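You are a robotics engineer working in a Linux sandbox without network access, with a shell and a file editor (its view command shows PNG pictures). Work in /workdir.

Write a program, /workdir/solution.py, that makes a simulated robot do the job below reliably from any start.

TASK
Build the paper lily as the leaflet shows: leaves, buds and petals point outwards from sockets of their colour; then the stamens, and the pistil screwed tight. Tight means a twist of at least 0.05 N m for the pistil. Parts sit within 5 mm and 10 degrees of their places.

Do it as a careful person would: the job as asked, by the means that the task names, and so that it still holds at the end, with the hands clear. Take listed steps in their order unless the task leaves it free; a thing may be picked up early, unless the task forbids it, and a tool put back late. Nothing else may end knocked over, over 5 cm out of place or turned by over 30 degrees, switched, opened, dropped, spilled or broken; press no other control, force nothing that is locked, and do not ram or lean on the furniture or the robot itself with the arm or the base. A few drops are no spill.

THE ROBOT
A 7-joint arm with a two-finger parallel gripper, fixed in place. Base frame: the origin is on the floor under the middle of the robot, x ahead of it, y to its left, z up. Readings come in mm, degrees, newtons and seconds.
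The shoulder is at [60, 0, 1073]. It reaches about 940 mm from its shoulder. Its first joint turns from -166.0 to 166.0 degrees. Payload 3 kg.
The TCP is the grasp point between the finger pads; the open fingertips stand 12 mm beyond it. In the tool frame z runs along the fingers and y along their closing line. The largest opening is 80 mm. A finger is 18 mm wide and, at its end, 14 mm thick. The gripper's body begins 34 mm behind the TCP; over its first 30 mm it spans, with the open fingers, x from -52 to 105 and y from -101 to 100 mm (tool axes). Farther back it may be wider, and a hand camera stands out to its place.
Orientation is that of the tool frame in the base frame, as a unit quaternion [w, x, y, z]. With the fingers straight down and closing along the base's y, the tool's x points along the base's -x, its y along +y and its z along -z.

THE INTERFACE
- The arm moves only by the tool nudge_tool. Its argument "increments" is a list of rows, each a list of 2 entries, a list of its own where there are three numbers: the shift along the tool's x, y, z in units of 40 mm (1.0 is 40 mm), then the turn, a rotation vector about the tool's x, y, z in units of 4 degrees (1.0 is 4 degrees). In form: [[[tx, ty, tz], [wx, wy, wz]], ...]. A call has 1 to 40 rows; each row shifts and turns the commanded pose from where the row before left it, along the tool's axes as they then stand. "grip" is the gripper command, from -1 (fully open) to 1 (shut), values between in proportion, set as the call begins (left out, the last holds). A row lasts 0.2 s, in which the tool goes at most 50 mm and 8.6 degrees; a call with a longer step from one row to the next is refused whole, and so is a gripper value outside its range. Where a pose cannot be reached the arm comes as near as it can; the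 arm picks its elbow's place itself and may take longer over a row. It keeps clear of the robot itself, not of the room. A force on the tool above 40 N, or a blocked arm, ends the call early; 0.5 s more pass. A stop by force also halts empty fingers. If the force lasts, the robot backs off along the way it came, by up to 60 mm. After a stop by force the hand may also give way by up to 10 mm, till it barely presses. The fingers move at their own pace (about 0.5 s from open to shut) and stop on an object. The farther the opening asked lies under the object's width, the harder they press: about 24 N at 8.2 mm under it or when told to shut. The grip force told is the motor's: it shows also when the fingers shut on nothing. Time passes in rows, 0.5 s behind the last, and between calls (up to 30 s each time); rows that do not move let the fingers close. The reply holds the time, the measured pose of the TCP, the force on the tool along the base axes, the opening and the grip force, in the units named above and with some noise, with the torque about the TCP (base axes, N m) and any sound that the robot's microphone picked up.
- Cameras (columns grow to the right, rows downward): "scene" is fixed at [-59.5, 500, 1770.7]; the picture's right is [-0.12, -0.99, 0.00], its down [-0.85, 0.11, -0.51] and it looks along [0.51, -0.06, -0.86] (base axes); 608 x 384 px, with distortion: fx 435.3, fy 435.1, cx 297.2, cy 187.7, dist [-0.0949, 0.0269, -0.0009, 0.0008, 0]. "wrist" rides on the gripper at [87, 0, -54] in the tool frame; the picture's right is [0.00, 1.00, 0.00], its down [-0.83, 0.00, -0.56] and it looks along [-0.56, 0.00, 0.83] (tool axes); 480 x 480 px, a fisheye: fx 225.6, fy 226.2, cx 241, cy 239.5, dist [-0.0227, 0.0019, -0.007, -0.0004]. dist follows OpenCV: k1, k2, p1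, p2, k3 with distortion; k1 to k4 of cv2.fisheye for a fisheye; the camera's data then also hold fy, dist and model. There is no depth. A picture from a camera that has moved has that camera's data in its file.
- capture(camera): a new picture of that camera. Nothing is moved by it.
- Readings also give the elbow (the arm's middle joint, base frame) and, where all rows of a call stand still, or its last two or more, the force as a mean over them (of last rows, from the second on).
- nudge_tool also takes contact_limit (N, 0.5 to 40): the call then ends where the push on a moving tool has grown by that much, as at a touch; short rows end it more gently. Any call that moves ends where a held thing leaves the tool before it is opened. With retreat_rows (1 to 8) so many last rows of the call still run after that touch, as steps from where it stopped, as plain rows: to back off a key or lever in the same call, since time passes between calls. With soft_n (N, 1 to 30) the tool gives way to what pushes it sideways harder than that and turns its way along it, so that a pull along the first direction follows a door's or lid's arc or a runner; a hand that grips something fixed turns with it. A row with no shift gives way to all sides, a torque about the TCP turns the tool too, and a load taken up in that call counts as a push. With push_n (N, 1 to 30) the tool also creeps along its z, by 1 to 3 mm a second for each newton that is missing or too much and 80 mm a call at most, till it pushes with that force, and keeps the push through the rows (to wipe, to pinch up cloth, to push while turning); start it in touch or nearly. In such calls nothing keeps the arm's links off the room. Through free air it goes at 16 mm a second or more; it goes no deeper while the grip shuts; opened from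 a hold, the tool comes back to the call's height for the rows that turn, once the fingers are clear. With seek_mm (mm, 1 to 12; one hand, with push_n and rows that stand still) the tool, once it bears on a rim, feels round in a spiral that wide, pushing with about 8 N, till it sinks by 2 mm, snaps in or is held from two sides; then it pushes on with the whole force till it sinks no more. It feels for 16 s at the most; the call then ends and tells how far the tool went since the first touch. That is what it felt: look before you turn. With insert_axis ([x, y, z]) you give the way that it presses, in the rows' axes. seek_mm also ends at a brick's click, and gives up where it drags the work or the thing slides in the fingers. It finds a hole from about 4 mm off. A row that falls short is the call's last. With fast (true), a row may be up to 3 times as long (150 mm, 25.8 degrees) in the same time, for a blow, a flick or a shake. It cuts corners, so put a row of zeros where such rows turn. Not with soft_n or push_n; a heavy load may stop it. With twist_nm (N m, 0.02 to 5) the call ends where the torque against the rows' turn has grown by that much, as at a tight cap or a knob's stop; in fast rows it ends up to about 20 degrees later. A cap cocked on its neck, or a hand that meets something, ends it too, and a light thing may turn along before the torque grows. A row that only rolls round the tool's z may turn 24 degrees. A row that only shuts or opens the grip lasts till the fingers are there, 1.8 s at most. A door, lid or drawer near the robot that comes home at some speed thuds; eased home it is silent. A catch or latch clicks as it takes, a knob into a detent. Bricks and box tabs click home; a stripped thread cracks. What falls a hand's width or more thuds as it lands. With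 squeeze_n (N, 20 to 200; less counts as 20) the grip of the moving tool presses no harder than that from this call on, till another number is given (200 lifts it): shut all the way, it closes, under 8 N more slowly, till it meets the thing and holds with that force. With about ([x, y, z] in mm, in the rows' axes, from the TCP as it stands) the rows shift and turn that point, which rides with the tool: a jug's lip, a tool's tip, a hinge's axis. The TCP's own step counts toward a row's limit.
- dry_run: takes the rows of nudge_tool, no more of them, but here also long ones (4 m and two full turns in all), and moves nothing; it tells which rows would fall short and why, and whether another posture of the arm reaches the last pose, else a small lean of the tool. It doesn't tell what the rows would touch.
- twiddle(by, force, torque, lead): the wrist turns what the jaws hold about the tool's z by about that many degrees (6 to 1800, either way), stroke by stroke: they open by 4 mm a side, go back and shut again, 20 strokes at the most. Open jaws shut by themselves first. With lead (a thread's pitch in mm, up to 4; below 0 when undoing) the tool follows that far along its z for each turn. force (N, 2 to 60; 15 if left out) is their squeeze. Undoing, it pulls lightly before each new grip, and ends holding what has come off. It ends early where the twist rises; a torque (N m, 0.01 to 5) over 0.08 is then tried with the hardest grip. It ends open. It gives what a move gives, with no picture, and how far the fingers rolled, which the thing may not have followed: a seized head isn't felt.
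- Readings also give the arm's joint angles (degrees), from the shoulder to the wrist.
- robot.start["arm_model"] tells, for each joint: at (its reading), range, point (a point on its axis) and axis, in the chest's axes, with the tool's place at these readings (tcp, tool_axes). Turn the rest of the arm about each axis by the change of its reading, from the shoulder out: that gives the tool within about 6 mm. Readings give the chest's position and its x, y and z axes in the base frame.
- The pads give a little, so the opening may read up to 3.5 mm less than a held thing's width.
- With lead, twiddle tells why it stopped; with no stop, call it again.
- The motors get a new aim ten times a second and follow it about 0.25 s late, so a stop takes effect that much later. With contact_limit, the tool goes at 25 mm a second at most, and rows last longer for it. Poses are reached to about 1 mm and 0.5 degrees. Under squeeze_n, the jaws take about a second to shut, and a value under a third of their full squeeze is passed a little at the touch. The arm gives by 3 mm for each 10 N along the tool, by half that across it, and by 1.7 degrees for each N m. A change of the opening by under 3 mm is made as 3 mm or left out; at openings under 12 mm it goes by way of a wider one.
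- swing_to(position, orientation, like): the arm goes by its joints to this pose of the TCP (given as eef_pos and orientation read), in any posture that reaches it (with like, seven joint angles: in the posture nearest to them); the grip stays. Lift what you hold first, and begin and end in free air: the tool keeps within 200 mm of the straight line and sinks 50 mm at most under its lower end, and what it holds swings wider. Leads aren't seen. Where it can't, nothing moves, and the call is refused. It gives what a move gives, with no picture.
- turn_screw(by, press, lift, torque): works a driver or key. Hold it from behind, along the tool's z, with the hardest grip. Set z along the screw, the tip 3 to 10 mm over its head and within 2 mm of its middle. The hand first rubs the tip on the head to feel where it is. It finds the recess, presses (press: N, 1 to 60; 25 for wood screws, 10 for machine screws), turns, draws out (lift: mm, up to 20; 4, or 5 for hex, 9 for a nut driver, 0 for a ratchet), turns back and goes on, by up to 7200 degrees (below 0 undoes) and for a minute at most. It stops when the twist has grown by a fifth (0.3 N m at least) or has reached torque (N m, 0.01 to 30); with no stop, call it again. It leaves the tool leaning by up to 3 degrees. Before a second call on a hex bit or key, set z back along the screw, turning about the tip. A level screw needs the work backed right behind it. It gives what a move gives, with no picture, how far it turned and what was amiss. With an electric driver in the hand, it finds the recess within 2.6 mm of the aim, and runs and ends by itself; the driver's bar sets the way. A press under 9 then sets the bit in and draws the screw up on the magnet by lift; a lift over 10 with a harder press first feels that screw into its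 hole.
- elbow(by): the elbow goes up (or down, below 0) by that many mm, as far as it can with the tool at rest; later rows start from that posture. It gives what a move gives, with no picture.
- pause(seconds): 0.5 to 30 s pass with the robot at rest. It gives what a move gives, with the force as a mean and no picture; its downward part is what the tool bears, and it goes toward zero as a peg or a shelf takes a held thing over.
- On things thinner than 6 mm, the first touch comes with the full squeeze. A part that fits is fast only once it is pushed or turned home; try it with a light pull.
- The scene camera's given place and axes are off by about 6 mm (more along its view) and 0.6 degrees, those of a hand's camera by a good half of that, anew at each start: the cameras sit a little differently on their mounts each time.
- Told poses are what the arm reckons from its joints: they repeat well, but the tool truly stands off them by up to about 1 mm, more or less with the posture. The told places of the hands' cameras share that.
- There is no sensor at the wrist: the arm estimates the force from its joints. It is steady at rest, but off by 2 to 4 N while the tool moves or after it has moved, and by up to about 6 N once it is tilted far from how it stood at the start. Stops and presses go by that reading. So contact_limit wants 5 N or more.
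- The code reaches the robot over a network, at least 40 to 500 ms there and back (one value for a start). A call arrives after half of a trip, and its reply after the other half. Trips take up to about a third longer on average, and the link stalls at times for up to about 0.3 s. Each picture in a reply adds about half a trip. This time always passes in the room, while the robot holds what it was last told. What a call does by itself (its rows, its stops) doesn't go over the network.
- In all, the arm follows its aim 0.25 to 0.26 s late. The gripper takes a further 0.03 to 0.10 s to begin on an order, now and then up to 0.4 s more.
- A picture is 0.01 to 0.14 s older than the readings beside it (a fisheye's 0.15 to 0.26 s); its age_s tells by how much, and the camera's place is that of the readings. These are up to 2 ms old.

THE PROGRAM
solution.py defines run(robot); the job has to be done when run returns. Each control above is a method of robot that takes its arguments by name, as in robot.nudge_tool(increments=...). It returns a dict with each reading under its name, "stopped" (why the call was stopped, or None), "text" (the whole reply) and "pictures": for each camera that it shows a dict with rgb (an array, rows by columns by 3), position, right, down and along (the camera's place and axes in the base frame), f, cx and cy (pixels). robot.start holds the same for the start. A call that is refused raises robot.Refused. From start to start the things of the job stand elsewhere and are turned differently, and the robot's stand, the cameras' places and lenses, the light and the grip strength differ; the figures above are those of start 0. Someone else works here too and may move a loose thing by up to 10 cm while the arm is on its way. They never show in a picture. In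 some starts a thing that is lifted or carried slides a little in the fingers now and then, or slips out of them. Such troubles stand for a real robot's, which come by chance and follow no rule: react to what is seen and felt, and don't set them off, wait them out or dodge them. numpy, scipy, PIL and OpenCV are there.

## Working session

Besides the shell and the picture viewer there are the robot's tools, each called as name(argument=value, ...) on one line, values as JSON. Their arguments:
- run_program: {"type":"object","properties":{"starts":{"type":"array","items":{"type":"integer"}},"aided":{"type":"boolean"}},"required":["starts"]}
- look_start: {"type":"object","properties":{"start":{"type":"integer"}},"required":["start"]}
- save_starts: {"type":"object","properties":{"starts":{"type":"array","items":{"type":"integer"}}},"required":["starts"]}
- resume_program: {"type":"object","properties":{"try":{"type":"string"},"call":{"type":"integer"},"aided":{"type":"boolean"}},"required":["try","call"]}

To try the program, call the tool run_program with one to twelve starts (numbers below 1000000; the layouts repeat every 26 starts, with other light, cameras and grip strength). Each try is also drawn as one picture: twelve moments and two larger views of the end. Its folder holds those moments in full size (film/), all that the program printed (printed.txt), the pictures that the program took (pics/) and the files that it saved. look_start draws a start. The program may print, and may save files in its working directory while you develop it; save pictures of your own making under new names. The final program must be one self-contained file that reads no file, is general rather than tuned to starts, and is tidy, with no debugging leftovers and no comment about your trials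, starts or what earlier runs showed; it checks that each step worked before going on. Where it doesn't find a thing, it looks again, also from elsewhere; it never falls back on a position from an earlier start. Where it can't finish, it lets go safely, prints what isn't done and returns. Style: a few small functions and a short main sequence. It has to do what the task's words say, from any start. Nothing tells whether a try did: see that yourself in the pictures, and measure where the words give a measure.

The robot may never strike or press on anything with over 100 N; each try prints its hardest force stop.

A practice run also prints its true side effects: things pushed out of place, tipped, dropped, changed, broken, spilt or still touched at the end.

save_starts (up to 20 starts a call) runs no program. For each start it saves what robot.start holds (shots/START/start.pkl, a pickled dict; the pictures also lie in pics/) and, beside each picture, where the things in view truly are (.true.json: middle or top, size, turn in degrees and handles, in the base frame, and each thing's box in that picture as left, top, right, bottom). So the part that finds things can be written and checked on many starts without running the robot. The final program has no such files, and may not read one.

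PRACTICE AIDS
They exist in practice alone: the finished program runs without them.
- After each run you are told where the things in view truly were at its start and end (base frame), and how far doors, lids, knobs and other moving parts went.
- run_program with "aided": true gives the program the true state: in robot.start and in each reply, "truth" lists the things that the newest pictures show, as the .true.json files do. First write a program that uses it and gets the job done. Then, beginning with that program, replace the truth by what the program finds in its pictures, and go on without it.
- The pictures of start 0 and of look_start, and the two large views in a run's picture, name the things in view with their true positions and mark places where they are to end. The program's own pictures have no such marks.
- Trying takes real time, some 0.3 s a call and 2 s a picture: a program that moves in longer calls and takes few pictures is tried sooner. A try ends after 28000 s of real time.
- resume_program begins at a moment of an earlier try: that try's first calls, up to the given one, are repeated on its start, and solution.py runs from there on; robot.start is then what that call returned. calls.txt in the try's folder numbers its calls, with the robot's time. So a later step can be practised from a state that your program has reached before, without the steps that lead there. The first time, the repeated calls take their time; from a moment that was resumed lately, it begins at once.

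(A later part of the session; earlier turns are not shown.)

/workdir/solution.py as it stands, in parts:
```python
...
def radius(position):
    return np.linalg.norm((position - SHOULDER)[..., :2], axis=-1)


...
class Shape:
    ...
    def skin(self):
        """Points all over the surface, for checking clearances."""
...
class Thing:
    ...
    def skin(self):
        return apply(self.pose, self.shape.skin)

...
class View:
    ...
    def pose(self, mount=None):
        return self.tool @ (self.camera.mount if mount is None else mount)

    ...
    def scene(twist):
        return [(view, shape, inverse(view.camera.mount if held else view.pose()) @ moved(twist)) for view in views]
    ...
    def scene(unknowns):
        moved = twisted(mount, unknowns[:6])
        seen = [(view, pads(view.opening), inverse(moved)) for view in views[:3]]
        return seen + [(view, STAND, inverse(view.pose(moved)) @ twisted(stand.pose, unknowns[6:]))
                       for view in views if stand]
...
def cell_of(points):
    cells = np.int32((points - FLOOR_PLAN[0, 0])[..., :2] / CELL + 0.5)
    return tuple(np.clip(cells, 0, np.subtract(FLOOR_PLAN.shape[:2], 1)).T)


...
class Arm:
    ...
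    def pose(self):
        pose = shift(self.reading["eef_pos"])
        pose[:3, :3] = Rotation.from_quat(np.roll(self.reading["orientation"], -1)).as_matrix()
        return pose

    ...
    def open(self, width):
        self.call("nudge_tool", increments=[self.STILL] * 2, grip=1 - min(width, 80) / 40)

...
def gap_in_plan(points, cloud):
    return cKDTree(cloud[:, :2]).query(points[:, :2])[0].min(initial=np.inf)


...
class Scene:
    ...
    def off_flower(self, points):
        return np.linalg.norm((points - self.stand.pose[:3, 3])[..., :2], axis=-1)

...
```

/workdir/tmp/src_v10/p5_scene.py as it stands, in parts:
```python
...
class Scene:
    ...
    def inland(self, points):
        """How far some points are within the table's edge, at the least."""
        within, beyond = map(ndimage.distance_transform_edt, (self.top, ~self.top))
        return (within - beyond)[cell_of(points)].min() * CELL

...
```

```bash
cd /workdir && cat src/p7*.py; python3 -m pyflakes solution.py 2>&1 | head; ./mk final; python3 - <<'E'
import ast,re,collections
s=open('/workdir/solution.py').read()
t=ast.parse(s)
names=[]
for n in ast.walk(t):
    if isinstance(n,(ast.FunctionDef,ast.ClassDef)): names.append(n.name)
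for n in t.body:
    if isinstance(n,ast.Assign):
        for x in ast.walk(n):
            if isinstance(x,ast.Name) and isinstance(x.ctx,ast.Store): names.append(x.id)
    if isinstance(n,(ast.Import,ast.ImportFrom)):
        for a in n.names: names.append(a.asname or a.name)
for n in set(names):
    if len(re.findall(r'\b'+re.escape(n)+r'\b',s))<2: print('unused',n)
print(re.findall(r'print\(.*',s))
print([l for l in s.splitlines() if 'open(' in l or 'truth' in l])
E
```

```text
# ---------------------------------------------------------------- making room

def clear(arm, scene, taken_up):
    """Sets aside the loose parts that would lie under or close beside what taken_up(shape) stands for."""
    def in_the_way(part):
        if scene.off_flower(part.middle) > 280:
            return False
        ghost = thinned(np.vstack([taken_up(part.shape) + 6 * way for way in (X, -X, Y, -Y, -Z)]), 3)
        source = Site(part.shape, part.pose, np.vstack([scene.cloud(part), ghost]), arm.joints)
        return (cKDTree(ghost).query(part.skin)[0].min() < 6
                or not best_move(source, list(scene.rests(part)), grips(part.shape)).grip)
    for _ in range(10):
        part = next(filter(in_the_way, scene.loose), None)
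        if part:
            views = inspect(arm, scene, part)
            if in_the_way(part):
                carry(arm, scene, part, views, way_aside(scene, part))


def clear_flower(arm, scene):
    """Makes room for the flower: each part has to be free once those that go on before it are mounted."""
    order = list(SEATS)
    clear(arm, scene, lambda shape: scene.finished(order[:order.index(shape)]))


def handicap(scene, pose):
    """How awkward the leaves' seats are with the stand in a pose: hard to reach, or too near the leaflet."""
    furniture = np.vstack([thing.skin for thing in scene.furniture])
    if gap_in_plan(apply(pose, STAND.corners), furniture) < 5:
        return np.inf
    cloud, total = np.vstack([furniture, apply(pose, STAND.skin)]), 0
    for seat in SEATS[LEAF]:
        site = Site(LEAF, pose @ seat, cloud, scene.joints, scene.stand)
        flat = (grip for grip in grips(LEAF) if grip.cost < 1.5 and site.put(grip) < np.inf and site.effort(grip) < 9)
        total += min((site.strain(grip) for grip in flat), default=10)
        total += depth_in(LEAFLET, apply(inverse(scene.furniture[0].pose), site.skin))
    return total


def handier(scene, home):
    """The best pose for the stand within a small shift and turn from where it stood."""
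    inward = -heading(azimuth(home[:3, 3] - SHOULDER))
    return min((shift(turn(Z, side)[:3, :3] @ inward * distance) @ home @ turn(Z, angle)
                for distance, side, angle in product((20, 42), (0, 40, -40), (0, 13, -13, 26, -26))),
               key=lambda pose: handicap(scene, pose) + apart(home, pose).sum() / 100)


def shift_stand(arm, scene, home):
    """Sets the stand a little nearer and turns it a little, if not all leaves would go on well otherwise."""
    if handicap(scene, scene.stand.pose) < 1:
        return
    goal = handier(scene, home)
    clear(arm, scene, lambda shape: apply(goal, STAND.skin))
    cloud = thinned(scene.cloud(scene.stand), 6)
    holds = [turn(Z, yaw) @ shift(0, 1.5, 108.5) @ downward(side) for yaw in (0, 120, 240) for side in (0, 180)]
    hold = next((hold for hold in holds if all(
        slack(pose @ hold, 62, cloud) > 5 and within_reach(arm, pose @ hold, cloud)
        for pose in (scene.stand.pose, goal))), None)
    if hold is None:
        return
    arm.open(62)
    travel(arm, scene, shift(0, 0, 50) @ scene.stand.pose @ hold)
    quality = refine(STAND, scene.stand.pose, [arm.look()], (1.5, 1))[1]
    if quality < 0.3 or arm.glide(scene.stand.pose @ hold, step=4, contact_limit=8):
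        raise Trouble("the stand is not under the fingers")
    arm.shut(40)
    arm.glide(shift(0, 0, 4) @ arm.aim, shift(0, 0, 4) @ goal @ hold, goal @ hold, step=2, rest=2)
    scene.move_stand(arm.pose @ inverse(hold))
    arm.open(62)
    arm.go(shift(0, 0, 50) @ arm.aim, step=10)
    locate_stand(arm, scene)


# ---------------------------------------------------------------- the job

def advance(arm, scene, shape):
    """Looks at the handiest part of a shape, and makes the next move with it unless it is in its seat."""
    if len(scene.spare(shape)) < scene.missing(shape) or len(scene.boards) < 2:
        survey(arm, scene)
    if not scene.spare(shape):
        raise Trouble(f"no {shape.name} is to be seen")
    part = min(scene.spare(shape), key=lambda part: (
        part.doubt != SOCKETED, len(part.barred) // 3, np.linalg.norm(part.middle - arm.pose[:3, 3])))
    views = inspect(arm, scene, part)
    if scene.sits(part):
        if shape is PISTIL:
            tighten(arm, scene, part)
        return scene.mount(part)
    seats = scene.seats(part)
    carry(arm, scene, part, views, first_move(scene.source(part), seats, scene.stops(part), part.grips), seats)


def build(arm, scene):
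    """Mounts the parts in the leaflet's order, and looks the flower over at the end."""
    for _ in range(120):
        if not any(map(scene.missing, SEATS)):
            scene.review(persist(locate_stand, arm, scene))
        shape = next(filter(scene.missing, SEATS), None)
        if shape is None:
            return
        persist(advance, arm, scene, shape)
    raise Trouble(f"the {shape.name} does not get to its seat")


def tighten(arm, scene, pistil):
    """Screws the pistil down till the twist rises, and once more to be sure of it."""
    cloud = thinned(scene.cloud(), 6)
    tools = (placed(downward(azimuth(pistil.middle - SHOULDER) + swivel), apply(pistil.pose, 67 * Z))
             for swivel in (0, 45, -45, 90, -90, 180))
    tool = next((tool for tool in tools if within_reach(arm, tool, cloud)), None)
    if tool is None:
        raise Trouble("the pistil is out of reach")
    arm.open(30)
    travel(arm, scene, shift(0, 0, HOVER) @ tool)
    arm.settle(tool, contact_limit=8)
    stops = 0
    for _ in range(6):
        stops = stops + 1 if "torque" in (arm.call("twiddle", by=720, force=15, torque=0.08, lead=1) or "") else 0
        if stops == 2:
            break
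    arm.aim = arm.pose
    arm.open(30)
    arm.go(shift(0, 0, HOVER) @ arm.aim, step=10)
    if stops < 2:
        raise Trouble("the pistil does not get tight")


def free_hand(arm, scene):
    """Gets the hand empty and clear after a step went wrong."""
    if arm.held and arm.opening < 3:
        give_up(arm, scene, grounded(arm.held.shape, arm.pose @ arm.held.pose))
    arm.glide(shift(0, 0, 30) @ arm.aim, step=10)
    if arm.held:
        put(arm, scene, [])


def persist(step, arm, scene, *arguments):
    """Does a step, and starts it anew whenever it goes wrong."""
    for attempt in range(10):
        try:
            if attempt:
                free_hand(arm, scene)
            if attempt and scene.stand:
                locate_stand(arm, scene)
            return step(arm, scene, *arguments)
        except Trouble as trouble:
            reason = trouble
    raise reason


def run(robot):
    arm = Arm(robot)
    scene = Scene(arm.joints)
    try:
        persist(survey, arm, scene)
        calibrate(arm.camera, persist(locate_stand, arm, scene), scene.stand)
        with suppress(Trouble):
            persist(shift_stand, arm, scene, scene.stand.pose)
            persist(clear_flower, arm, scene)
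        build(arm, scene)
    except Trouble as trouble:
        left = [f"{scene.missing(shape)} x {shape.name}" for shape in SEATS if scene.missing(shape)]
        print(f"Stopped: {trouble}. Not done: {', '.join(left) or 'the last look'}.")
    with suppress(Trouble):
        free_hand(arm, scene)
python3.13: No module named pyflakes
2029 solution.py
unused run
['print(points, margin):', 'print(corners, margin)[:141, :141] for margin in (-16, 0, 16))', 'print(FLOOR_PLAN[labels == np.bincount(labels[labels > 0]).argmax()], 0)', 'print(boards[-1].skin, 0)] = 0', 'print(board.skin, -14)', 'print(spot[None], 2 * size + 8)] = 0', 'print(apply(pose, shape.corners), 8)] = 0', 'print(self.furniture[0].skin, 5)', 'print(spot[None], 80)] = -np.inf', 'print(scene.stand.middle[None], 150), range(35, 180, 15)) for shape in MARKS]', 'print(spot[None], 160))', 'print(part.middle[None], 170))', 'print(f"Stopped: {trouble}. Not done: {\', \'.join(left) or \'the last look\'}.")']
['    def open(self, width):', '    arm.open(grip.opening)', '        arm.open(grip.opening)', '        arm.open(grip.opening + 4)', '    arm.open(max(arm.opening + RELEASE + 0.5, 13))', '            arm.open(0)', '            return arm.open(30)', '    arm.open(62)', '    arm.open(62)', '    arm.open(30)', '    arm.open(30)']
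```

```bash
cd /workdir && tail -c 120 src/p0_head.py | cat -A | tail -5; head -3 src/p1_shapes.py | cat -A; for f in src/p*.py; do echo "$f: $(head -2 $f | tr '\n' '|' | cut -c1-40) ... $(tail -c 3 $f | od -c | head -1)"; done; cat src/p3*.py; grep -n "def awkwardness" -A14 src/*.py
```

```text
own, leaning its fingers towards the camera's side."""$
    return turn(Z, camera_side) @ turn(Y, -lean) @ turn(X, 180)$
$
$
$
# ---------------------------------------------------------------- shapes$
src/p0_head.py: """Builds the paper lily. Lengths are in ... 0000000   )  \n  \n
src/p1_shapes.py: || ... 0000000   )   ]  \n
src/p2_vision.py: || ... 0000000   t   s  \n
src/p3_arm.py: |# ------------------------------------- ... 0000000   g   )  \n
src/p4_plan.py: || ... 0000000   s   t  \n
src/p5_scene.py: || ... 0000000   t   )  \n
src/p6_moves.py: || ... 0000000   (   )  \n
src/p7_job.py: || ... 0000000   e   )  \n

# ---------------------------------------------------------------- the arm

class Joints:
    """The arm's kinematics, to tell beforehand what it can reach and how it gets there."""

    def __init__(self, start):
        model, chest = start["arm_model"], np.array(start["chest position"])
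        self.zero = np.array(model["at"])
        self.low, self.high = np.array(model["range"], float).T
        self.low[3] = 28  # the elbow never locks straight
        self.points = model["point"] + chest
        self.axes = np.array([unit(axis) for axis in model["axis"]])
        self.tool = shift(model["tcp"] + chest)
        self.tool[:3, :3] = np.transpose(model["tool_axes"])

    def forward(self, angles):
        """Tool poses, joint positions and joint axes for rows of joint angles."""
        poses = np.tile(np.eye(4), (len(angles), 1, 1))
        points, axes = [], []
        for point, axis, angle in zip(self.points, self.axes, np.radians(angles - self.zero).T):
            points.append(poses[:, :3, :3] @ point + poses[:, :3, 3])
            axes.append(poses[:, :3, :3] @ axis)
            cross, angle = np.cross(np.eye(3), axis), angle[:, None, None]
            spin = np.eye(3) + np.sin(angle) * cross + (1 - np.cos(angle)) * cross @ cross
            poses[:, :3, :3] = poses[:, :3, :3] @ spin
            poses[:, :3, 3] = points[-1] - poses[:, :3, :3] @ point
        return poses @ self.tool, np.stack(points, 1), np.stack(axes, 1)

    def solve(self, goal, near=None, margin=2):
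        """Joint angles for a tool pose, close to the given ones if any and a margin off their limits, or None."""
        if stretch(goal) > 720:
            return None
        side = azimuth(goal[:3, 3] - SHOULDER)
        seeds = [[side, 25, 0, 100, wrist, 60, roll] for wrist in (-50, 0, 50) for roll in (-170, -45, 80)]
        angles = np.array(seeds if near is None else [near], float)
        free = np.ones(angles.shape)
        for step in range(45):
            poses, points, axes = self.forward(angles)
            spin = Rotation.from_matrix(goal[:3, :3] @ poses[:, :3, :3].transpose(0, 2, 1))
            error = np.hstack([(goal[:3, 3] - poses[:, :3, 3]) / 300, spin.as_rotvec()])[..., None]
            good = np.linalg.norm(error, axis=(1, 2)) < 0.003
            if good.any() and (step >= 20 or near is not None):
                angles = angles[good]
                return angles[np.argmin(abs(angles[:, 2]) + 0.3 * abs(angles[:, 4]) + 0.1 * abs(angles[:, 6] + 45))]
            slopes = np.concatenate([np.cross(axes, poses[:, None, :3, 3] - points) / 300, axes], 2) * free[..., None]
            back = slopes @ np.linalg.inv(slopes.transpose(0, 2, 1) @ slopes + 1e-3 * np.eye(6))
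            relax = -np.radians(angles * np.eye(7)[2])[..., None] * (0.2 if step < 15 and near is None else 0)
            change = np.degrees(back @ (error - slopes.transpose(0, 2, 1) @ relax) + relax)[..., 0]
            wanted = angles + change / np.maximum(1, abs(change).max(1, keepdims=True) / 25)
            angles = np.clip(wanted, self.low + margin, self.high - margin)
            free = np.where(angles == wanted, 1, 0.2)
        return None


def stretch(tool):
    """The least distance from the shoulder to the wrist for a tool pose; the arm spans 719 mm."""
    shoulder = apply(inverse(tool), SHOULDER) + 210 * Z
    return np.hypot(np.hypot(*shoulder[:2]) - 88, shoulder[2])


class Arm:
    """The robot's controls in terms of poses."""
    STILL = [[0, 0, 0], [0, 0, 0]]

    def __init__(self, robot):
        self.robot, self.reading = robot, robot.start
        self.joints = Joints(robot.start)
        self.camera = Camera(robot.start["pictures"]["wrist"], self.pose)
        self.aim = self.pose
        self.held = None  # a part, with its pose in the tool frame
        self.grasp = None  # that pose as it was measured after the part last moved in the fingers

    @property
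    def pose(self):
        pose = shift(self.reading["eef_pos"])
        pose[:3, :3] = Rotation.from_quat(np.roll(self.reading["orientation"], -1)).as_matrix()
        return pose

    @property
    def angles(self):
        return np.array(self.reading["joint angles"])

    @property
    def opening(self):
        return self.reading["opening"]

    def call(self, control, **arguments):
        try:
            self.reading = getattr(self.robot, control)(**arguments)
        except self.robot.Refused as refusal:
            raise Trouble(str(refusal)) from None
        if self.reading["stopped"]:
            self.aim = self.pose
        if self.held and self.opening < 3:
            raise Trouble(f"the {self.held.shape.name} slipped out of the fingers")
        return self.reading["stopped"]

    def glide(self, *goals, step=45.0, rest=0, **options):
        """Moves the tool along straight lines. Returns why it stopped short, or None."""
        rows = []
        for start, goal in zip((self.aim, *goals), goals):
            twist, (distance, angle) = difference(start, goal), apart(start, goal)
            count = int(max(distance / step, angle / min(8, step))) + 1
            for row in range(count):
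                axes = twisted(start, twist * row / count)[:3, :3]
                rows.append([(twist[:3] @ axes / count / 40).tolist(), (twist[3:] @ axes / count / 4).tolist()])
        rows += [self.STILL] * rest
        for first in range(0, len(rows), 40):
            self.aim = goal
            if stopped := self.call("nudge_tool", increments=rows[first:first + 40], **options):
                if "row's line" in stopped:
                    self.aim = twisted(start, twist * (difference(start, self.pose)[:3] @ twist[:3]) / distance ** 2)
                return stopped
            if "out of reach" in self.reading["text"]:
                self.aim = self.pose
                break
        if (apart(self.pose, goal) > (3, 2)).any():  # the arm may still be on its way
            self.call("nudge_tool", increments=[self.STILL] * 4)
        return "the arm fell short" if (apart(self.pose, goal) > (6, 4)).any() else None

    def go(self, *goals, **options):
        """A glide through free air, which has to arrive."""
        if stopped := self.glide(*goals, **options):
            raise Trouble(stopped)

    def settle(self, goal, **options):
        """Moves to a pose and takes out most of what the arm falls short by."""
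        self.go(goal, step=10, rest=2, **options)
        for _ in range(2):
            error = difference(self.pose, goal)
            if apart(self.pose, goal).max() > 0.55:
                self.aim = twisted(goal, -0.75 * error)
                self.go(goal, rest=2, **options)

    def swing(self, goal, angles):
        orientation = np.roll(Rotation.from_matrix(goal[:3, :3]).as_quat(), 1)
        if stopped := self.call("swing_to", position=goal[:3, 3].tolist(), orientation=orientation.tolist(),
                                like=angles.tolist()):
            raise Trouble(stopped)
        self.aim = goal

    def open(self, width):
        self.call("nudge_tool", increments=[self.STILL] * 2, grip=1 - min(width, 80) / 40)

    def shut(self, force):
        self.call("nudge_tool", increments=[self.STILL] * 2, grip=1, squeeze_n=force)

    def look(self):
        self.call("nudge_tool", increments=[self.STILL])
        picture = self.robot.capture(camera="wrist")["pictures"]["wrist"]
        return View(self.camera, picture["rgb"], self.pose, self.opening)
src/p6_moves.py:446:def awkwardness(scene, part, pose):
src/p6_moves.py-447-    """How poorly a part would lie in a pose: hard to grip, far off, hemmed in, by the flower or by the table's edge."""
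src/p6_moves.py-448-    site, middle = Site(part.shape, pose, scene.cloud(part), scene.joints), apply(pose, part.shape.middle)
src/p6_moves.py-449-    least = 20
src/p6_moves.py-450-    for grip in grips(part.shape):
src/p6_moves.py-451-        least = min(least, grip.cost + site.take(grip)) if grip.cost < min(least - 2, 15) else least
src/p6_moves.py-452-    return (least + max(radius(pose[:3, 3]) - 750, 0) / 8 + np.maximum(radius(middle) - (750, 800), 0).sum() / 15
src/p6_moves.py-453-            + max(50 - scene.inland[cell_of(middle)], 0) / 3 + max(190 - scene.off_flower(middle), 0) / 5
src/p6_moves.py-454-            - min(gap_in_plan(site.others[site.others[:, 2] > site.skin[:, 2].min() + 3], site.skin), 30) / 4)
src/p6_moves.py-455-
src/p6_moves.py-456-
src/p6_moves.py-457-def shoves(scene, part):
src/p6_moves.py-458-    """The free ways to push a part. It slides off, and swings the more, the farther the push passes by its middle."""
src/p6_moves.py-459-    cloud, skin, middle, root = scene.cloud(part), thinned(part.skin, 3), part.middle, part.pose[:3, 3]
src/p6_moves.py-460-    obstacles, high = cKDTree(cloud[cloud[:, 2] > skin[:, 2].min() + 3]), skin[skin[:, 2] > skin[:, 2].min() + 6]
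```

```bash
cd /workdir && python3 - <<'E'
import glob
for i,f in enumerate(sorted(glob.glob('src/p*.py'))):
    s=open(f).read().strip('\n')+'\n'
    open(f,'w').write(s if i==0 else '\n\n'+s)
f='src/p6_moves.py'; s=open(f).read()
a=s.index("    return (least + max(radius(pose[:3, 3]) - 750, 0) / 8"); b=s.index("\n\n\ndef shoves")
s=s[:a]+'''    far_off = max(radius(pose[:3, 3]) - 750, 0) / 8 + np.maximum(radius(middle) - (750, 800), 0).sum() / 15
    by_edge = max(50 - scene.inland[cell_of(middle)], 0) / 3
    by_flower = max(190 - scene.off_flower(middle), 0) / 5
    room = min(gap_in_plan(site.others[site.others[:, 2] > site.skin[:, 2].min() + 3], site.skin), 30) / 4
    return least + far_off + by_edge + by_flower - room'''+s[b:]
open(f,'w').write(s)
E
./mk final; awk 'length>120{print FILENAME": "FNR}' solution.py; python3 - <<'E'
import re
s=open('/workdir/solution.py').read()
print(len(re.findall(r'\n\n\n\n',s)), [l for l in s.splitlines() if l!=l.rstrip()])
print('\n'.join(l.strip()[l.strip().index('#'):] for l in s.splitlines() if '#' in l))
E
cp -r src tmp/src_v14; cp solution.py tmp/final_v14.py
```

```text
2031 solution.py
0 []
# the pole on the robot's plate
# makes a second try differ from the first
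# ---------------------------------------------------------------- poses
# ---------------------------------------------------------------- shapes
# Parts have their origin in the collar above the peg, x towards their tip and z up along the peg.
# Where the parts end, in the frame of the stand, in the leaflet's order.
# The pitch with which a part lies on the table, the right way up.
# The attitudes in which the other parts stay put.
# How far above its seat a part meets the stud; pegs meet their socket's rim 11 mm above it.
# its sides are too dark to fit
# the room kept round the leaflet
# How far a pose may be off, in mm and degrees, for a part that lies about and for one that was put into a socket.
# and for a thing that stands flat
# the grips that have failed on it
# The rest of the hand: body, connector, camera, the camera's bracket, the flange's plug and buttons, and wrist.
# ---------------------------------------------------------------- pictures
# Typical values of log(blue / green) and log(red / green) under white light.
# How far each hue speaks for a colour.
# it shows nothing that is closer
# the gripper's body
# how far off the things are that are known to be in view
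# without gaps
# ---------------------------------------------------------------- fitting shapes to pictures
# reaches, in pixels, for an outline that may be far off
# What gives each part away: a patch's place on it, colour and size, and the heights at which it may be.
# its two ends look much alike
# ---------------------------------------------------------------- the table from above
# ---------------------------------------------------------------- the arm
# the elbow never locks straight
# a part, with its pose in the tool frame
# that pose as it was measured after the part last moved in the fingers
# the arm may still be on its way
# ---------------------------------------------------------------- grips
# how much wider the fingers open to get round the part
# the head would be too near the lens
# ---------------------------------------------------------------- room for the hand
# how much wider than a part the fingers open to let it go
# how far back along the fingers the hand pauses before a grip and after it
# the cost of putting a part down on the way
# the stand or the holder that takes the part here, if any
# the site to which a part falls that is let go here, if any
# the peg is covered
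# ---------------------------------------------------------------- what is known of the table
# a map of how far each spot is within the table's edge
# from its back it has to roll
# ---------------------------------------------------------------- getting about
# ---------------------------------------------------------------- keeping track of things
# a part may have fallen on the flower
# the peg's end is on the table or on a board
# a collar that is pressed flat can only move along the pads
# ---------------------------------------------------------------- handling parts
# no room to lean as the closer look asks for
# a peg that leans in its socket would jam
# not just hidden by the part
# the camera tells least about what is off along its view
# ---------------------------------------------------------------- pushing parts that no grip fits
# not at the thin tip
# a costlier move leads nowhere in particular, and is not to be made over and over
# ---------------------------------------------------------------- making room
# ---------------------------------------------------------------- the job
```

run_program(starts=[143,144,145,146,147,148])

```text
start 143: the program ran to its end; ended at 2496 s after 1718 calls; force stops 0; side effects: none; picture: runs/057_start143/film.png
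truly, at the start (base frame, mm): flower stand middle [479.0, 245.0, 809.0], turned 69.0 degrees; paper leaf middle [360.0, 524.0, 749.0], turned -70.0 degrees; paper leaf middle [109.0, 394.0, 745.0], turned 144.0 degrees; paper leaf middle [407.0, 368.0, 745.0], turned -139.0 degrees; paper bud middle [669.0, -17.0, 773.0], turned 45.0 degrees; paper bud middle [614.0, -75.0, 750.0], turned 176.0 degrees; pink petal middle [358.0, 743.0, 745.0], turned -16.0 degrees; pink petal middle [399.0, 117.0, 745.0], turned -57.0 degrees; pink petal middle [630.0, 382.0, 745.0], turned 96.0 degrees; red petal middle [724.0, 259.0, 746.0], turned 175.0 degrees; red petal middle [744.0, -92.0, 746.0], turned -163.0 degrees; red petal middle [883.0, 19.0, 746.0], turned 132.0 degrees; stamen ring middle [835.0, 164.0, 766.0], turned 134.0 degrees; pistil middle [629.0, 14.0, 783.0], turned -135.0 degrees; peg board middle [247.0, 460.0, 750.0], turned -45.0 degrees
truly, at the end (base frame, mm): flower stand middle [480.0, 247.0, 809.0], turned 71.0 degrees; paper leaf middle [385.0, 279.0, 780.0], turned 161.0 degrees; paper leaf middle [500.0, 148.0, 780.0], turned -79.0 degrees; paper leaf middle [556.0, 313.0, 780.0], turned 41.0 degrees; paper bud middle [463.0, 334.0, 786.0], turned 101.0 degrees; paper bud middle [414.0, 189.0, 786.0], turned -139.0 degrees; pink petal middle [493.0, 181.0, 852.0], turned -79.0 degrees; pink petal middle [531.0, 292.0, 852.0], turned 41.0 degrees; pink petal middle [417.0, 269.0, 852.0], turned 161.0 degrees; red petal middle [433.0, 206.0, 865.0], turned -139.0 degrees; red petal middle [468.0, 309.0, 865.0], turned 101.0 degrees; red petal middle [539.0, 227.0, 865.0], turned -19.0 degrees; stamen ring middle [480.0, 247.0, 879.0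], turned 20.0 degrees; pistil middle [480.0, 247.0, 902.0], turned -31.0 degrees; leaflet middle [697.0, 569.0, 873.0], turned -47.0 degrees; peg board middle [247.0, 460.0, 750.0], turned -45.0 degrees

start 144: the program ran to its end; ended at 1602 s after 1131 calls; force stops 0; side effects: lily inner is still touched; picture: runs/057_start144/film.png
truly, at the start (base frame, mm): flower stand middle [289.0, 523.0, 809.0], turned -35.0 degrees; paper leaf middle [82.0, 495.0, 745.0], turned 42.0 degrees; paper leaf middle [-115.0, 657.0, 751.0], turned -46.0 degrees; paper leaf middle [41.0, 590.0, 767.0], turned 48.0 degrees; paper bud middle [456.0, 195.0, 773.0], turned 45.0 degrees; paper bud middle [355.0, 358.0, 747.0], turned 29.0 degrees; pink petal middle [18.0, 814.0, 745.0], turned 165.0 degrees; pink petal middle [203.0, 739.0, 745.0], turned -22.0 degrees; pink petal middle [166.0, 392.0, 745.0], turned 172.0 degrees; red petal middle [337.0, 657.0, 746.0], turned 121.0 degrees; red petal middle [596.0, 78.0, 746.0], turned -101.0 degrees; red petal middle [429.0, 486.0, 746.0], turned 40.0 degrees; stamen ring middle [603.0, 373.0, 766.0], turned 26.0 degrees; pistil middle [417.0, 226.0, 783.0], turned -135.0 degrees; peg board middle [460.0, 247.0, 750.0], turned -45.0 degrees; leaflet middle [475.0, 773.0, 873.0], turned -39.0 degrees
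truly, at the end (base frame, mm): flower stand middle [288.0, 521.0, 809.0], turned -34.0 degrees; paper leaf middle [345.0, 605.0, 780.0], turned 56.0 degrees; paper leaf middle [188.0, 528.0, 780.0], turned 176.0 degrees; paper leaf middle [333.0, 431.0, 780.0], turned -64.0 degrees; paper bud middle [249.0, 601.0, 786.0], turned 116.0 degrees; pink petal middle [318.0, 461.0, 852.0], turned -64.0 degrees; pink petal middle [221.0, 526.0, 852.0], turned 176.0 degrees; pink petal middle [326.0, 577.0, 852.0], turned 56.0 degrees; red petal middle [252.0, 470.0, 865.0], turned -124.0 degrees; red petal middle [547.0, 44.0, 1103.0], turned -58.0 degrees; red petal middle [351.0, 517.0, 865.0], turned -4.0 degrees; stamen ring middle [603.0, 373.0, 766.0], turned 26.0 degrees; pistil middle [415.0, 227.0, 783.0], turned -135.0 degrees; peg board middle [458.0, 248.0, 750.0], turned -44.0 degrees
Stopped: it found no way there; nothing moved. Not done: 1 x red petal, 1 x stamen ring, 1 x pistil.

start 145: the program ran to its end; ended at 1834 s after 1202 calls; force stops 0; side effects: none; picture: runs/057_start145/film.png
truly, at the start (base frame, mm): flower stand middle [404.0, -493.0, 809.0], turned 171.0 degrees; paper leaf middle [524.0, -93.0, 745.0], turned 19.0 degrees; paper leaf middle [488.0, -335.0, 749.0], turned -11.0 degrees; paper leaf middle [702.0, -113.0, 745.0], turned 77.0 degrees; paper bud middle [44.0, -837.0, 751.0], turned -62.0 degrees; paper bud middle [129.0, -475.0, 747.0], turned -24.0 degrees; pink petal middle [683.0, -272.0, 749.0], turned 149.0 degrees; pink petal middle [628.0, -360.0, 745.0], turned 40.0 degrees; pink petal middle [308.0, -310.0, 745.0], turned 31.0 degrees; red petal middle [234.0, -402.0, 746.0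], turned -101.0 degrees; red petal middle [251.0, -558.0, 746.0], turned -97.0 degrees; red petal middle [-99.0, -724.0, 746.0], turned 117.0 degrees; stamen ring middle [332.0, -633.0, 766.0], turned 83.0 degrees; pistil middle [35.0, -639.0, 783.0], turned 144.0 degrees; peg board middle [530.0, -247.0, 750.0], turned -135.0 degrees
truly, at the end (base frame, mm): flower stand middle [403.0, -493.0, 809.0], turned 171.0 degrees; paper leaf middle [498.0, -457.0, 780.0], turned 21.0 degrees; paper leaf middle [387.0, -592.0, 780.0], turned -99.0 degrees; paper leaf middle [326.0, -429.0, 780.0], turned 141.0 degrees; paper bud middle [472.0, -549.0, 786.0], turned -39.0 degrees; paper bud middle [321.0, -524.0, 786.0], turned -159.0 degrees; pink petal middle [352.0, -450.0, 852.0], turned 141.0 degrees; pink petal middle [393.0, -559.0, 852.0], turned -99.0 degrees; pink petal middle [466.0, -469.0, 852.0], turned 21.0 degrees; red petal middle [452.0, -533.0, 865.0], turned -39.0 degrees; red petal middle [345.0, -515.0, 865.0], turned -159.0 degrees; red petal middle [413.0, -431.0, 865.0], turned 81.0 degrees; stamen ring middle [403.0, -493.0, 879.0], turned -77.0 degrees; pistil middle [403.0, -493.0, 902.0], turned -39.0 degrees; leaflet middle [519.0, -721.0, 873.0], turned -142.0 degrees; peg board middle [530.0, -248.0, 750.0], turned -135.0 degrees

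start 146: the program crashed; ended at 28 s after 16 calls; force stops 0; side effects: none; picture: runs/057_start146/film.png
truly, at the start (base frame, mm): flower stand middle [392.0, 348.0, 809.0], turned -133.0 degrees; paper leaf middle [1.0, 598.0, 751.0], turned 40.0 degrees; paper leaf middle [-15.0, 745.0, 745.0], turned 52.0 degrees; paper leaf middle [299.0, 586.0, 745.0], turned 47.0 degrees; paper bud middle [639.0, 63.0, 750.0], turned -167.0 degrees; paper bud middle [436.0, 155.0, 751.0], turned -58.0 degrees; pink petal middle [156.0, 781.0, 745.0], turned -49.0 degrees; pink petal middle [292.0, 664.0, 745.0], turned -136.0 degrees; pink petal middle [344.0, 524.0, 745.0], turned 54.0 degrees; red petal middle [781.0, 216.0, 746.0], turned 138.0 degrees; red petal middle [563.0, 314.0, 750.0], turned -118.0 degrees; red petal middle [261.0, 304.0, 746.0], turned 124.0 degrees; stamen ring middle [481.0, 479.0, 766.0], turned 160.0 degrees; pistil middle [517.0, 173.0, 783.0], turned -134.0 degrees; peg board middle [559.0, 195.0, 750.0], turned -44.0 degrees
truly, at the end (base frame, mm): flower stand middle [392.0, 348.0, 809.0], turned -133.0 degrees; paper leaf middle [1.0, 598.0, 751.0], turned 40.0 degrees; paper leaf middle [-15.0, 745.0, 745.0], turned 52.0 degrees; paper leaf middle [299.0, 586.0, 745.0], turned 47.0 degrees; paper bud middle [639.0, 63.0, 750.0], turned -167.0 degrees; paper bud middle [436.0, 155.0, 751.0], turned -58.0 degrees; pink petal middle [156.0, 781.0, 745.0], turned -49.0 degrees; pink petal middle [292.0, 664.0, 745.0], turned -136.0 degrees; pink petal middle [344.0, 524.0, 745.0], turned 54.0 degrees; red petal middle [781.0, 216.0, 746.0], turned 138.0 degrees; red petal middle [563.0, 314.0, 750.0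], turned -118.0 degrees; red petal middle [261.0, 304.0, 746.0], turned 124.0 degrees; stamen ring middle [481.0, 479.0, 766.0], turned 160.0 degrees; pistil middle [517.0, 173.0, 783.0], turned -134.0 degrees
Traceback (most recent call last):
  File "solution.py", line 2021, in run
    persist(survey, arm, scene)
    ~~~~~~~^^^^^^^^^^^^^^^^^^^^
  File "solution.py", line 2011, in persist
    return step(arm, scene, *arguments)
  File "solution.py", line 1430, in survey
    scene.inland = find_table(look_down(arm, scene, [(450, -60), (450, 0), (450, 60)], 1170))
                              ~~~~~~~~~^^^^^^^^^^^^^^^^^^^^^^^^^^^^^^^^^^^^^^^^^^^^^^^^^^^^^
  File "solution.py", line 1396, in look_down
    travel(arm, scene, placed(downward(side - 8, 25), (*SHOULDER[:2], height) + reach * heading(side)))
    ~~~~~~^^^^^^^^^^^^^^^^^^^^^^^^^^^^^^^^^^^^^^^^^^^^^^^^^^^^^^^^^^^^^^^^^^^^^^^^^^^^^^^^^^^^^^^^^^^^^
  File "solution.py", line 1360, in travel
    arm.go(raised(goal, min(height, 1100)), step=30)
                            ^^^^^^
UnboundLocalError: cannot access local variable 'height' where it is not associated with a value

start 147: the program ran to its end; ended at 2055 s after 1376 calls; force stops 0; side effects: none; picture: runs/057_start147/film.png
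truly, at the start (base frame, mm): flower stand middle [530.0, 466.0, 809.0], turned 129.0 degrees; paper leaf middle [66.0, 671.0, 745.0], turned 126.0 degrees; paper leaf middle [332.0, 385.0, 745.0], turned 43.0 degrees; paper leaf middle [436.0, 555.0, 745.0], turned -118.0 degrees; paper bud middle [612.0, 76.0, 751.0], turned -111.0 degrees; paper bud middle [771.0, -29.0, 747.0], turned 57.0 degrees; pink petal middle [252.0, 771.0, 745.0], turned 154.0 degrees; pink petal middle [219.0, 453.0, 745.0], turned -18.0 degrees; pink petal middle [379.0, 627.0, 767.0], turned 45.0 degrees; red petal middle [625.0, 350.0, 746.0], turned -115.0 degrees; red petal middle [468.0, 304.0, 746.0], turned 45.0 degrees; red petal middle [886.0, 280.0, 746.0], turned -35.0 degrees; stamen ring middle [716.0, 389.0, 766.0], turned -38.0 degrees; pistil middle [629.0, 156.0, 783.0], turned -135.0 degrees; peg board middle [247.0, 601.0, 750.0], turned -45.0 degrees
truly, at the end (base frame, mm): flower stand middle [530.0, 466.0, 809.0], turned 129.0 degrees; paper leaf middle [452.0, 402.0, 780.0], turned -141.0 degrees; paper leaf middle [625.0, 431.0, 780.0], turned -21.0 degrees; paper leaf middle [514.0, 565.0, 780.0], turned 99.0 degrees; paper bud middle [447.0, 497.0, 786.0], turned 159.0 degrees; paper bud middle [545.0, 379.0, 786.0], turned -81.0 degrees; pink petal middle [519.0, 532.0, 852.0], turned 99.0 degrees; pink petal middle [593.0, 442.0, 852.0], turned -21.0 degrees; pink petal middle [478.0, 423.0, 852.0], turned -141.0 degrees; red petal middle [541.0, 404.0, 865.0], turned -81.0 degrees; red petal middle [579.0, 505.0, 865.0], turned 39.0 degrees; red petal middle [472.0, 488.0, 865.0], turned 159.0 degrees; stamen ring middle [530.0, 466.0, 879.0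], turned 9.0 degrees; pistil middle [530.0, 466.0, 902.0], turned -116.0 degrees; leaflet middle [777.0, 579.0, 873.0], turned -54.0 degrees; peg board middle [249.0, 598.0, 750.0], turned -45.0 degrees

start 148: the program ran to its end; ended at 1745 s after 1035 calls; force stops 0; side effects: none; picture: runs/057_start148/film.png
truly, at the start (base frame, mm): flower stand middle [546.0, 421.0, 809.0], turned -151.0 degrees; paper leaf middle [98.0, 629.0, 749.0], turned 11.0 degrees; paper leaf middle [199.0, 545.0, 767.0], turned 47.0 degrees; paper leaf middle [456.0, 567.0, 745.0], turned -13.0 degrees; paper bud middle [447.0, 292.0, 747.0], turned -111.0 degrees; paper bud middle [774.0, -38.0, 747.0], turned 75.0 degrees; pink petal middle [304.0, 729.0, 745.0], turned 49.0 degrees; pink petal middle [261.0, 455.0, 749.0], turned 154.0 degrees; pink petal middle [198.0, 373.0, 745.0], turned -31.0 degrees; red petal middle [665.0, 302.0, 751.0], turned -82.0 degrees; red petal middle [490.0, 198.0, 746.0], turned 33.0 degrees; red petal middle [835.0, 300.0, 746.0], turned -129.0 degrees; stamen ring middle [570.0, 14.0, 766.0], turned 115.0 degrees; pistil middle [594.0, 120.0, 783.0], turned -135.0 degrees; peg board middle [217.0, 565.0, 750.0], turned -43.0 degrees
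truly, at the end (base frame, mm): flower stand middle [532.0, 408.0, 809.0], turned -151.0 degrees; paper leaf middle [580.0, 320.0, 780.0], turned -61.0 degrees; paper leaf middle [584.0, 494.0, 780.0], turned 59.0 degrees; paper leaf middle [431.0, 410.0, 780.0], turned 179.0 degrees; paper bud middle [620.0, 406.0, 786.0], turned -1.0 degrees; paper bud middle [486.0, 332.0, 786.0], turned -121.0 degrees; pink petal middle [564.0, 349.0, 852.0], turned -61.0 degrees; pink petal middle [465.0, 409.0, 852.0], turned 179.0 degrees; pink petal middle [566.0, 465.0, 852.0], turned 59.0 degrees; red petal middle [499.0, 354.0, 865.0], turned -121.0 degrees; red petal middle [594.0, 406.0, 865.0], turned -1.0 degrees; red petal middle [502.0, 463.0, 865.0], turned 119.0 degrees; stamen ring middle [532.0, 408.0, 879.0], turned 85.0 degrees; pistil middle [532.0, 408.0, 902.0], turned 60.0 degrees; leaflet middle [698.0, 567.0, 873.0], turned -43.0 degrees; peg board middle [217.0, 565.0, 750.0], turned -43.0 degrees
```

```bash
cd /workdir && sed -n 1,125p src/p6_moves.py; ls runs/057_start144 runs/057_start146; cat runs/057_start146/calls.txt | cut -c1-220
```

```text
# ---------------------------------------------------------------- getting about

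def raised(tool, height):
    """A tool pose at another height, drawn in or pushed out as far as the arm's reach asks for."""
    tool = shift(0, 0, height - tool[2, 3]) @ tool
    outward = heading(azimuth(tool[:3, 3] - SHOULDER))
    while tool[2, 3] > 950 and stretch(tool) > 705:
        tool = shift(-5 * outward) @ tool
    while stretch(tool) < 255:
        tool = shift(5 * outward) @ tool
    return tool


def crossing(arm, goal, height):
    """Tool poses across the table at a height, turning as the joints do, and the joint angles on the way."""
    start, end = raised(arm.aim, height), raised(goal, height)
    here, there = arm.joints.solve(start, arm.angles), arm.joints.solve(end, arm.joints.solve(goal))
    if here is None or there is None:
        return [], []
    count = int(max(apart(start, end)[0] / 40, abs(there - here).max() / 7)) + 2
    angles = np.linspace(here, there, count)
    arc = np.linspace(*((radius(pose[:3, 3]), azimuth(pose[:3, 3] - SHOULDER)) for pose in (start, end)), count)
    poses = [placed(pose, (*SHOULDER[:2], height) + reach * heading(side))
             for pose, (reach, side) in zip(arm.joints.forward(angles)[0], arc)]
    return [start, *poses[1:-1], end], angles


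def swing_over(arm, goal):
    """Changes the arm's posture high over the table; by way of a plain one, if it cannot be done at once."""
    above, angles = raised(goal, 1100), arm.joints.solve(goal)
    if angles is None:
        raise Trouble("the place is out of reach")
    arm.glide(raised(arm.aim, max(arm.aim[2, 3], 950)), raised(arm.aim, 1100))
    try:
        arm.swing(above, angles)
    except Trouble:
        side = azimuth(arm.aim[:3, 3] - SHOULDER)
        plain = placed(downward(side), SHOULDER + 500 * heading(side) + 30 * Z)
        arm.swing(plain, arm.joints.solve(plain))
        arm.swing(above, angles)


def travel(arm, scene, goal):
    """Moves the hand up, across and down to a pose, keeping as low as there is room."""
    cloud = thinned(scene.cloud(), 8)
    obstacles = cKDTree(cloud)

    def clear(tool, angles):
        load = apply(tool @ arm.held.pose, arm.held.shape.corners) if arm.held else tool[None, :3, 3]
        return (slack(tool, arm.opening, cloud) >= 15 and forearm_clear(arm.joints, angles, cloud, 0)
                and load[:, 2].min() > TABLE + 15 and obstacles.query(load)[0].min() > 18)
    for height in np.arange(max(arm.aim[2, 3], goal[2, 3]), 1200, 25):
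        path, angles = crossing(arm, goal, height)
        if path and all(map(clear, path, angles)):
            rise = path[:1] if height > arm.aim[2, 3] + 1 else []
            arrived = not arm.glide(*rise, *path[1:]) and abs(arm.angles - angles[-1]).max() < 60
            break
    else:
        arrived = False
    if not arrived or arm.joints.solve(goal, arm.angles) is None:
        swing_over(arm, goal)
        arm.go(raised(goal, min(height, 1100)), step=30)
    if apart(arm.aim, goal)[0] > 1:
        arm.go(goal, step=30)


def within_reach(arm, tool, cloud):
    angles = arm.joints.solve(tool, margin=5) if 270 < stretch(tool) < 712 else None
    return angles is not None and forearm_clear(arm.joints, angles, cloud)


def look_at(arm, scene, spot, side, offset):
    """A view of a spot from above, with the camera off it by an offset and on about the given side of the hand."""
    cloud = thinned(scene.cloud(), 8)
    offset = offset - np.clip(radius(spot + offset) - 860, 0, 150) * heading(azimuth(spot - SHOULDER))
    for height, swivel, lean in product(range(160, 440, 40), (0, 40, -40, 90, -90, 180), (15, 30, 0, 45)):
        tool = downward(side + swivel, lean)
        tool = placed(tool, spot + offset + height * Z - tool[:3, :3] @ arm.camera.mount[:3, 3])
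        if stretch(tool) < 700 and slack(tool, arm.opening, cloud, 25) >= 25 and within_reach(arm, tool, cloud):
            travel(arm, scene, tool)
            return arm.look()
    raise Trouble("no place to look from")


def look_around(arm, scene, spot):
    """Views of a spot from four sides, as far as the hand gets there."""
    views = []
    for side in azimuth(spot - SHOULDER) + np.array([-20, -100, -180, -265]):
        with suppress(Trouble):
            views.append(look_at(arm, scene, spot + 90 * Z, side, 75 * heading(side)))
    return views or sweep(arm, scene)


def look_down(arm, scene, stations, height):
    """Views from some stations round the robot, given by reach and side; never quite the same ones twice."""
    views = []
    for reach, side in CHANCE.uniform(-1, 1, 2) * (20, 6) + stations:
        travel(arm, scene, placed(downward(side - 8, 25), (*SHOULDER[:2], height) + reach * heading(side)))
        views.append(arm.look())
    return views


def sweep(arm, scene):
    """Views of the whole table, as far as it is within reach."""
    sides = azimuth((FLOOR_PLAN - SHOULDER)[scene.top & (radius(FLOOR_PLAN) < 900)].T)
    sides = np.linspace(min(sides.max() - 11, 100), max(sides.min() + 11, -100), 5)
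    return look_down(arm, scene, [*product([510], sides), *product([710], sides[::-1])], 1060)


# ---------------------------------------------------------------- keeping track of things

def gather(scene, views, area):
    """Adds the parts within an area that are not accounted for."""
    for view in views:
        view.blot(view.visible, [EASEL.skin], scene.furniture[0].pose)
        for thing in (scene.stand, *scene.loose, *scene.mounted):
            coloured = [piece for piece, colour in zip(thing.shape.pieces, thing.shape.colours) if colour != "stone"]
            view.blot(view.unexplained, coloured, thing.pose)
    area = area & scene.bare
    levels = [(shape, area, MARKS[shape][3]) for shape in MARKS]
    if scene.mounted:  # a part may have fallen on the flower
        levels += [(shape, area & footprint(scene.stand.middle[None], 150), range(35, 180, 15)) for shape in MARKS]
    for shape, region, heights in levels:
runs/057_start144:
calls.txt
film
film.png
pics
printed.txt
solution.py

runs/057_start146:
calls.txt
film
film.png
pics
printed.txt
solution.py
1 7.4 s nudge_tool
2 8.6 s nudge_tool
3 11.3 s swing_to
4 12.1 s nudge_tool
5 13.3 s nudge_tool
6 14.1 s nudge_tool
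7 14.1 s capture
8 17.3 s nudge_tool
9 18.1 s nudge_tool
10 18.2 s capture
11 21.4 s nudge_tool
12 22.1 s nudge_tool
13 22.2 s capture
14 23.7 s nudge_tool
15 25.2 s nudge_tool
16 28.4 s swing_to
```

```bash
cd /workdir && tail -110 runs/057_start144/calls.txt | cut -c1-260
```

```text
1000 1411.8 s nudge_tool
1001 1412.6 s nudge_tool
1002 1412.7 s capture
1003 1414.1 s nudge_tool
1004 1415.7 s nudge_tool
1005 1416.4 s nudge_tool
1006 1416.5 s capture
1007 1418.7 s nudge_tool
1008 1419.8 s nudge_tool
1009 1421.0 s nudge_tool
1010 1421.8 s nudge_tool
1011 1421.8 s capture
1012 1423.2 s nudge_tool
1013 1425.3 s nudge_tool
1014 1426.0 s nudge_tool
1015 1426.1 s capture
1016 1427.5 s nudge_tool
1017 1429.1 s nudge_tool
1018 1429.9 s nudge_tool
1019 1430.0 s capture
1020 1432.2 s nudge_tool
1021 1433.3 s nudge_tool
1022 1434.5 s nudge_tool
1023 1435.2 s nudge_tool
1024 1435.3 s capture
1025 1436.7 s nudge_tool
1026 1437.9 s nudge_tool
1027 1439.1 s nudge_tool
1028 1441.8 s nudge_tool
1029 1442.6 s nudge_tool
1030 1442.6 s capture
1031 1444.0 s nudge_tool
1032 1445.6 s nudge_tool
1033 1446.4 s nudge_tool
1034 1446.4 s capture
1035 1448.6 s nudge_tool
1036 1449.8 s nudge_tool
1037 1451.0 s nudge_tool
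1038 1451.7 s nudge_tool
1039 1451.8 s capture
1040 1453.2 s nudge_tool
1041 1455.9 s nudge_tool
1042 1456.7 s nudge_tool
1043 1456.7 s capture
1044 1458.1 s nudge_tool
1045 1459.1 s nudge_tool
1046 1460.5 s nudge_tool
1047 1462.5 s nudge_tool
1048 1463.2 s nudge_tool
1049 1463.3 s capture
1050 1464.8 s nudge_tool
1051 1465.6 s nudge_tool
1052 1465.7 s capture
1053 1470.7 s nudge_tool
1054 1472.6 s nudge_tool
1055 1473.3 s nudge_tool
1056 1473.5 s capture
1057 1476.3 s nudge_tool
1058 1477.1 s nudge_tool
1059 1477.1 s capture
1060 1488.4 s nudge_tool
1061 1490.0 s nudge_tool
1062 1490.8 s nudge_tool
1063 1490.8 s capture
1064 1492.0 s nudge_tool
1065 1494.6 s nudge_tool
1066 1495.8 s nudge_tool
1067 1496.5 s nudge_tool
1068 1496.6 s capture
1069 1498.0 s nudge_tool
1070 1499.2 s nudge_tool
1071 1500.7 s nudge_tool
1072 1501.9 s nudge_tool
1073 1503.5 s nudge_tool
1074 1504.4 s nudge_tool
1075 1505.2 s nudge_tool
1076 1505.2 s capture
1077 1510.7 s nudge_tool
1078 1512.7 s nudge_tool
1079 1514.1 s nudge_tool
1080 1520.2 s nudge_tool
1081 1521.2 s nudge_tool
1082 1522.7 s nudge_tool
1083 1529.3 s nudge_tool
1084 1530.3 s nudge_tool
1085 1531.7 s nudge_tool
1086 1537.2 s nudge_tool
1087 1538.2 s nudge_tool
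1088 1539.6 s nudge_tool
1089 1545.0 s nudge_tool
1090 1546.0 s nudge_tool
1091 1547.5 s nudge_tool
1092 1552.8 s nudge_tool
1093 1553.8 s nudge_tool
1094 1555.3 s nudge_tool
1095 1560.6 s nudge_tool
1096 1561.6 s nudge_tool
1097 1563.0 s nudge_tool
1098 1570.2 s nudge_tool
1099 1571.1 s nudge_tool
1100 1572.6 s nudge_tool
1101 1582.5 s nudge_tool
1102 1584.9 s nudge_tool
1103 1585.9 s nudge_tool
1104 1587.4 s nudge_tool
1105 1592.8 s nudge_tool
1106 1593.8 s nudge_tool
1107 1595.3 s nudge_tool
1108 1600.8 s nudge_tool
1109 1601.7 s nudge_tool
```

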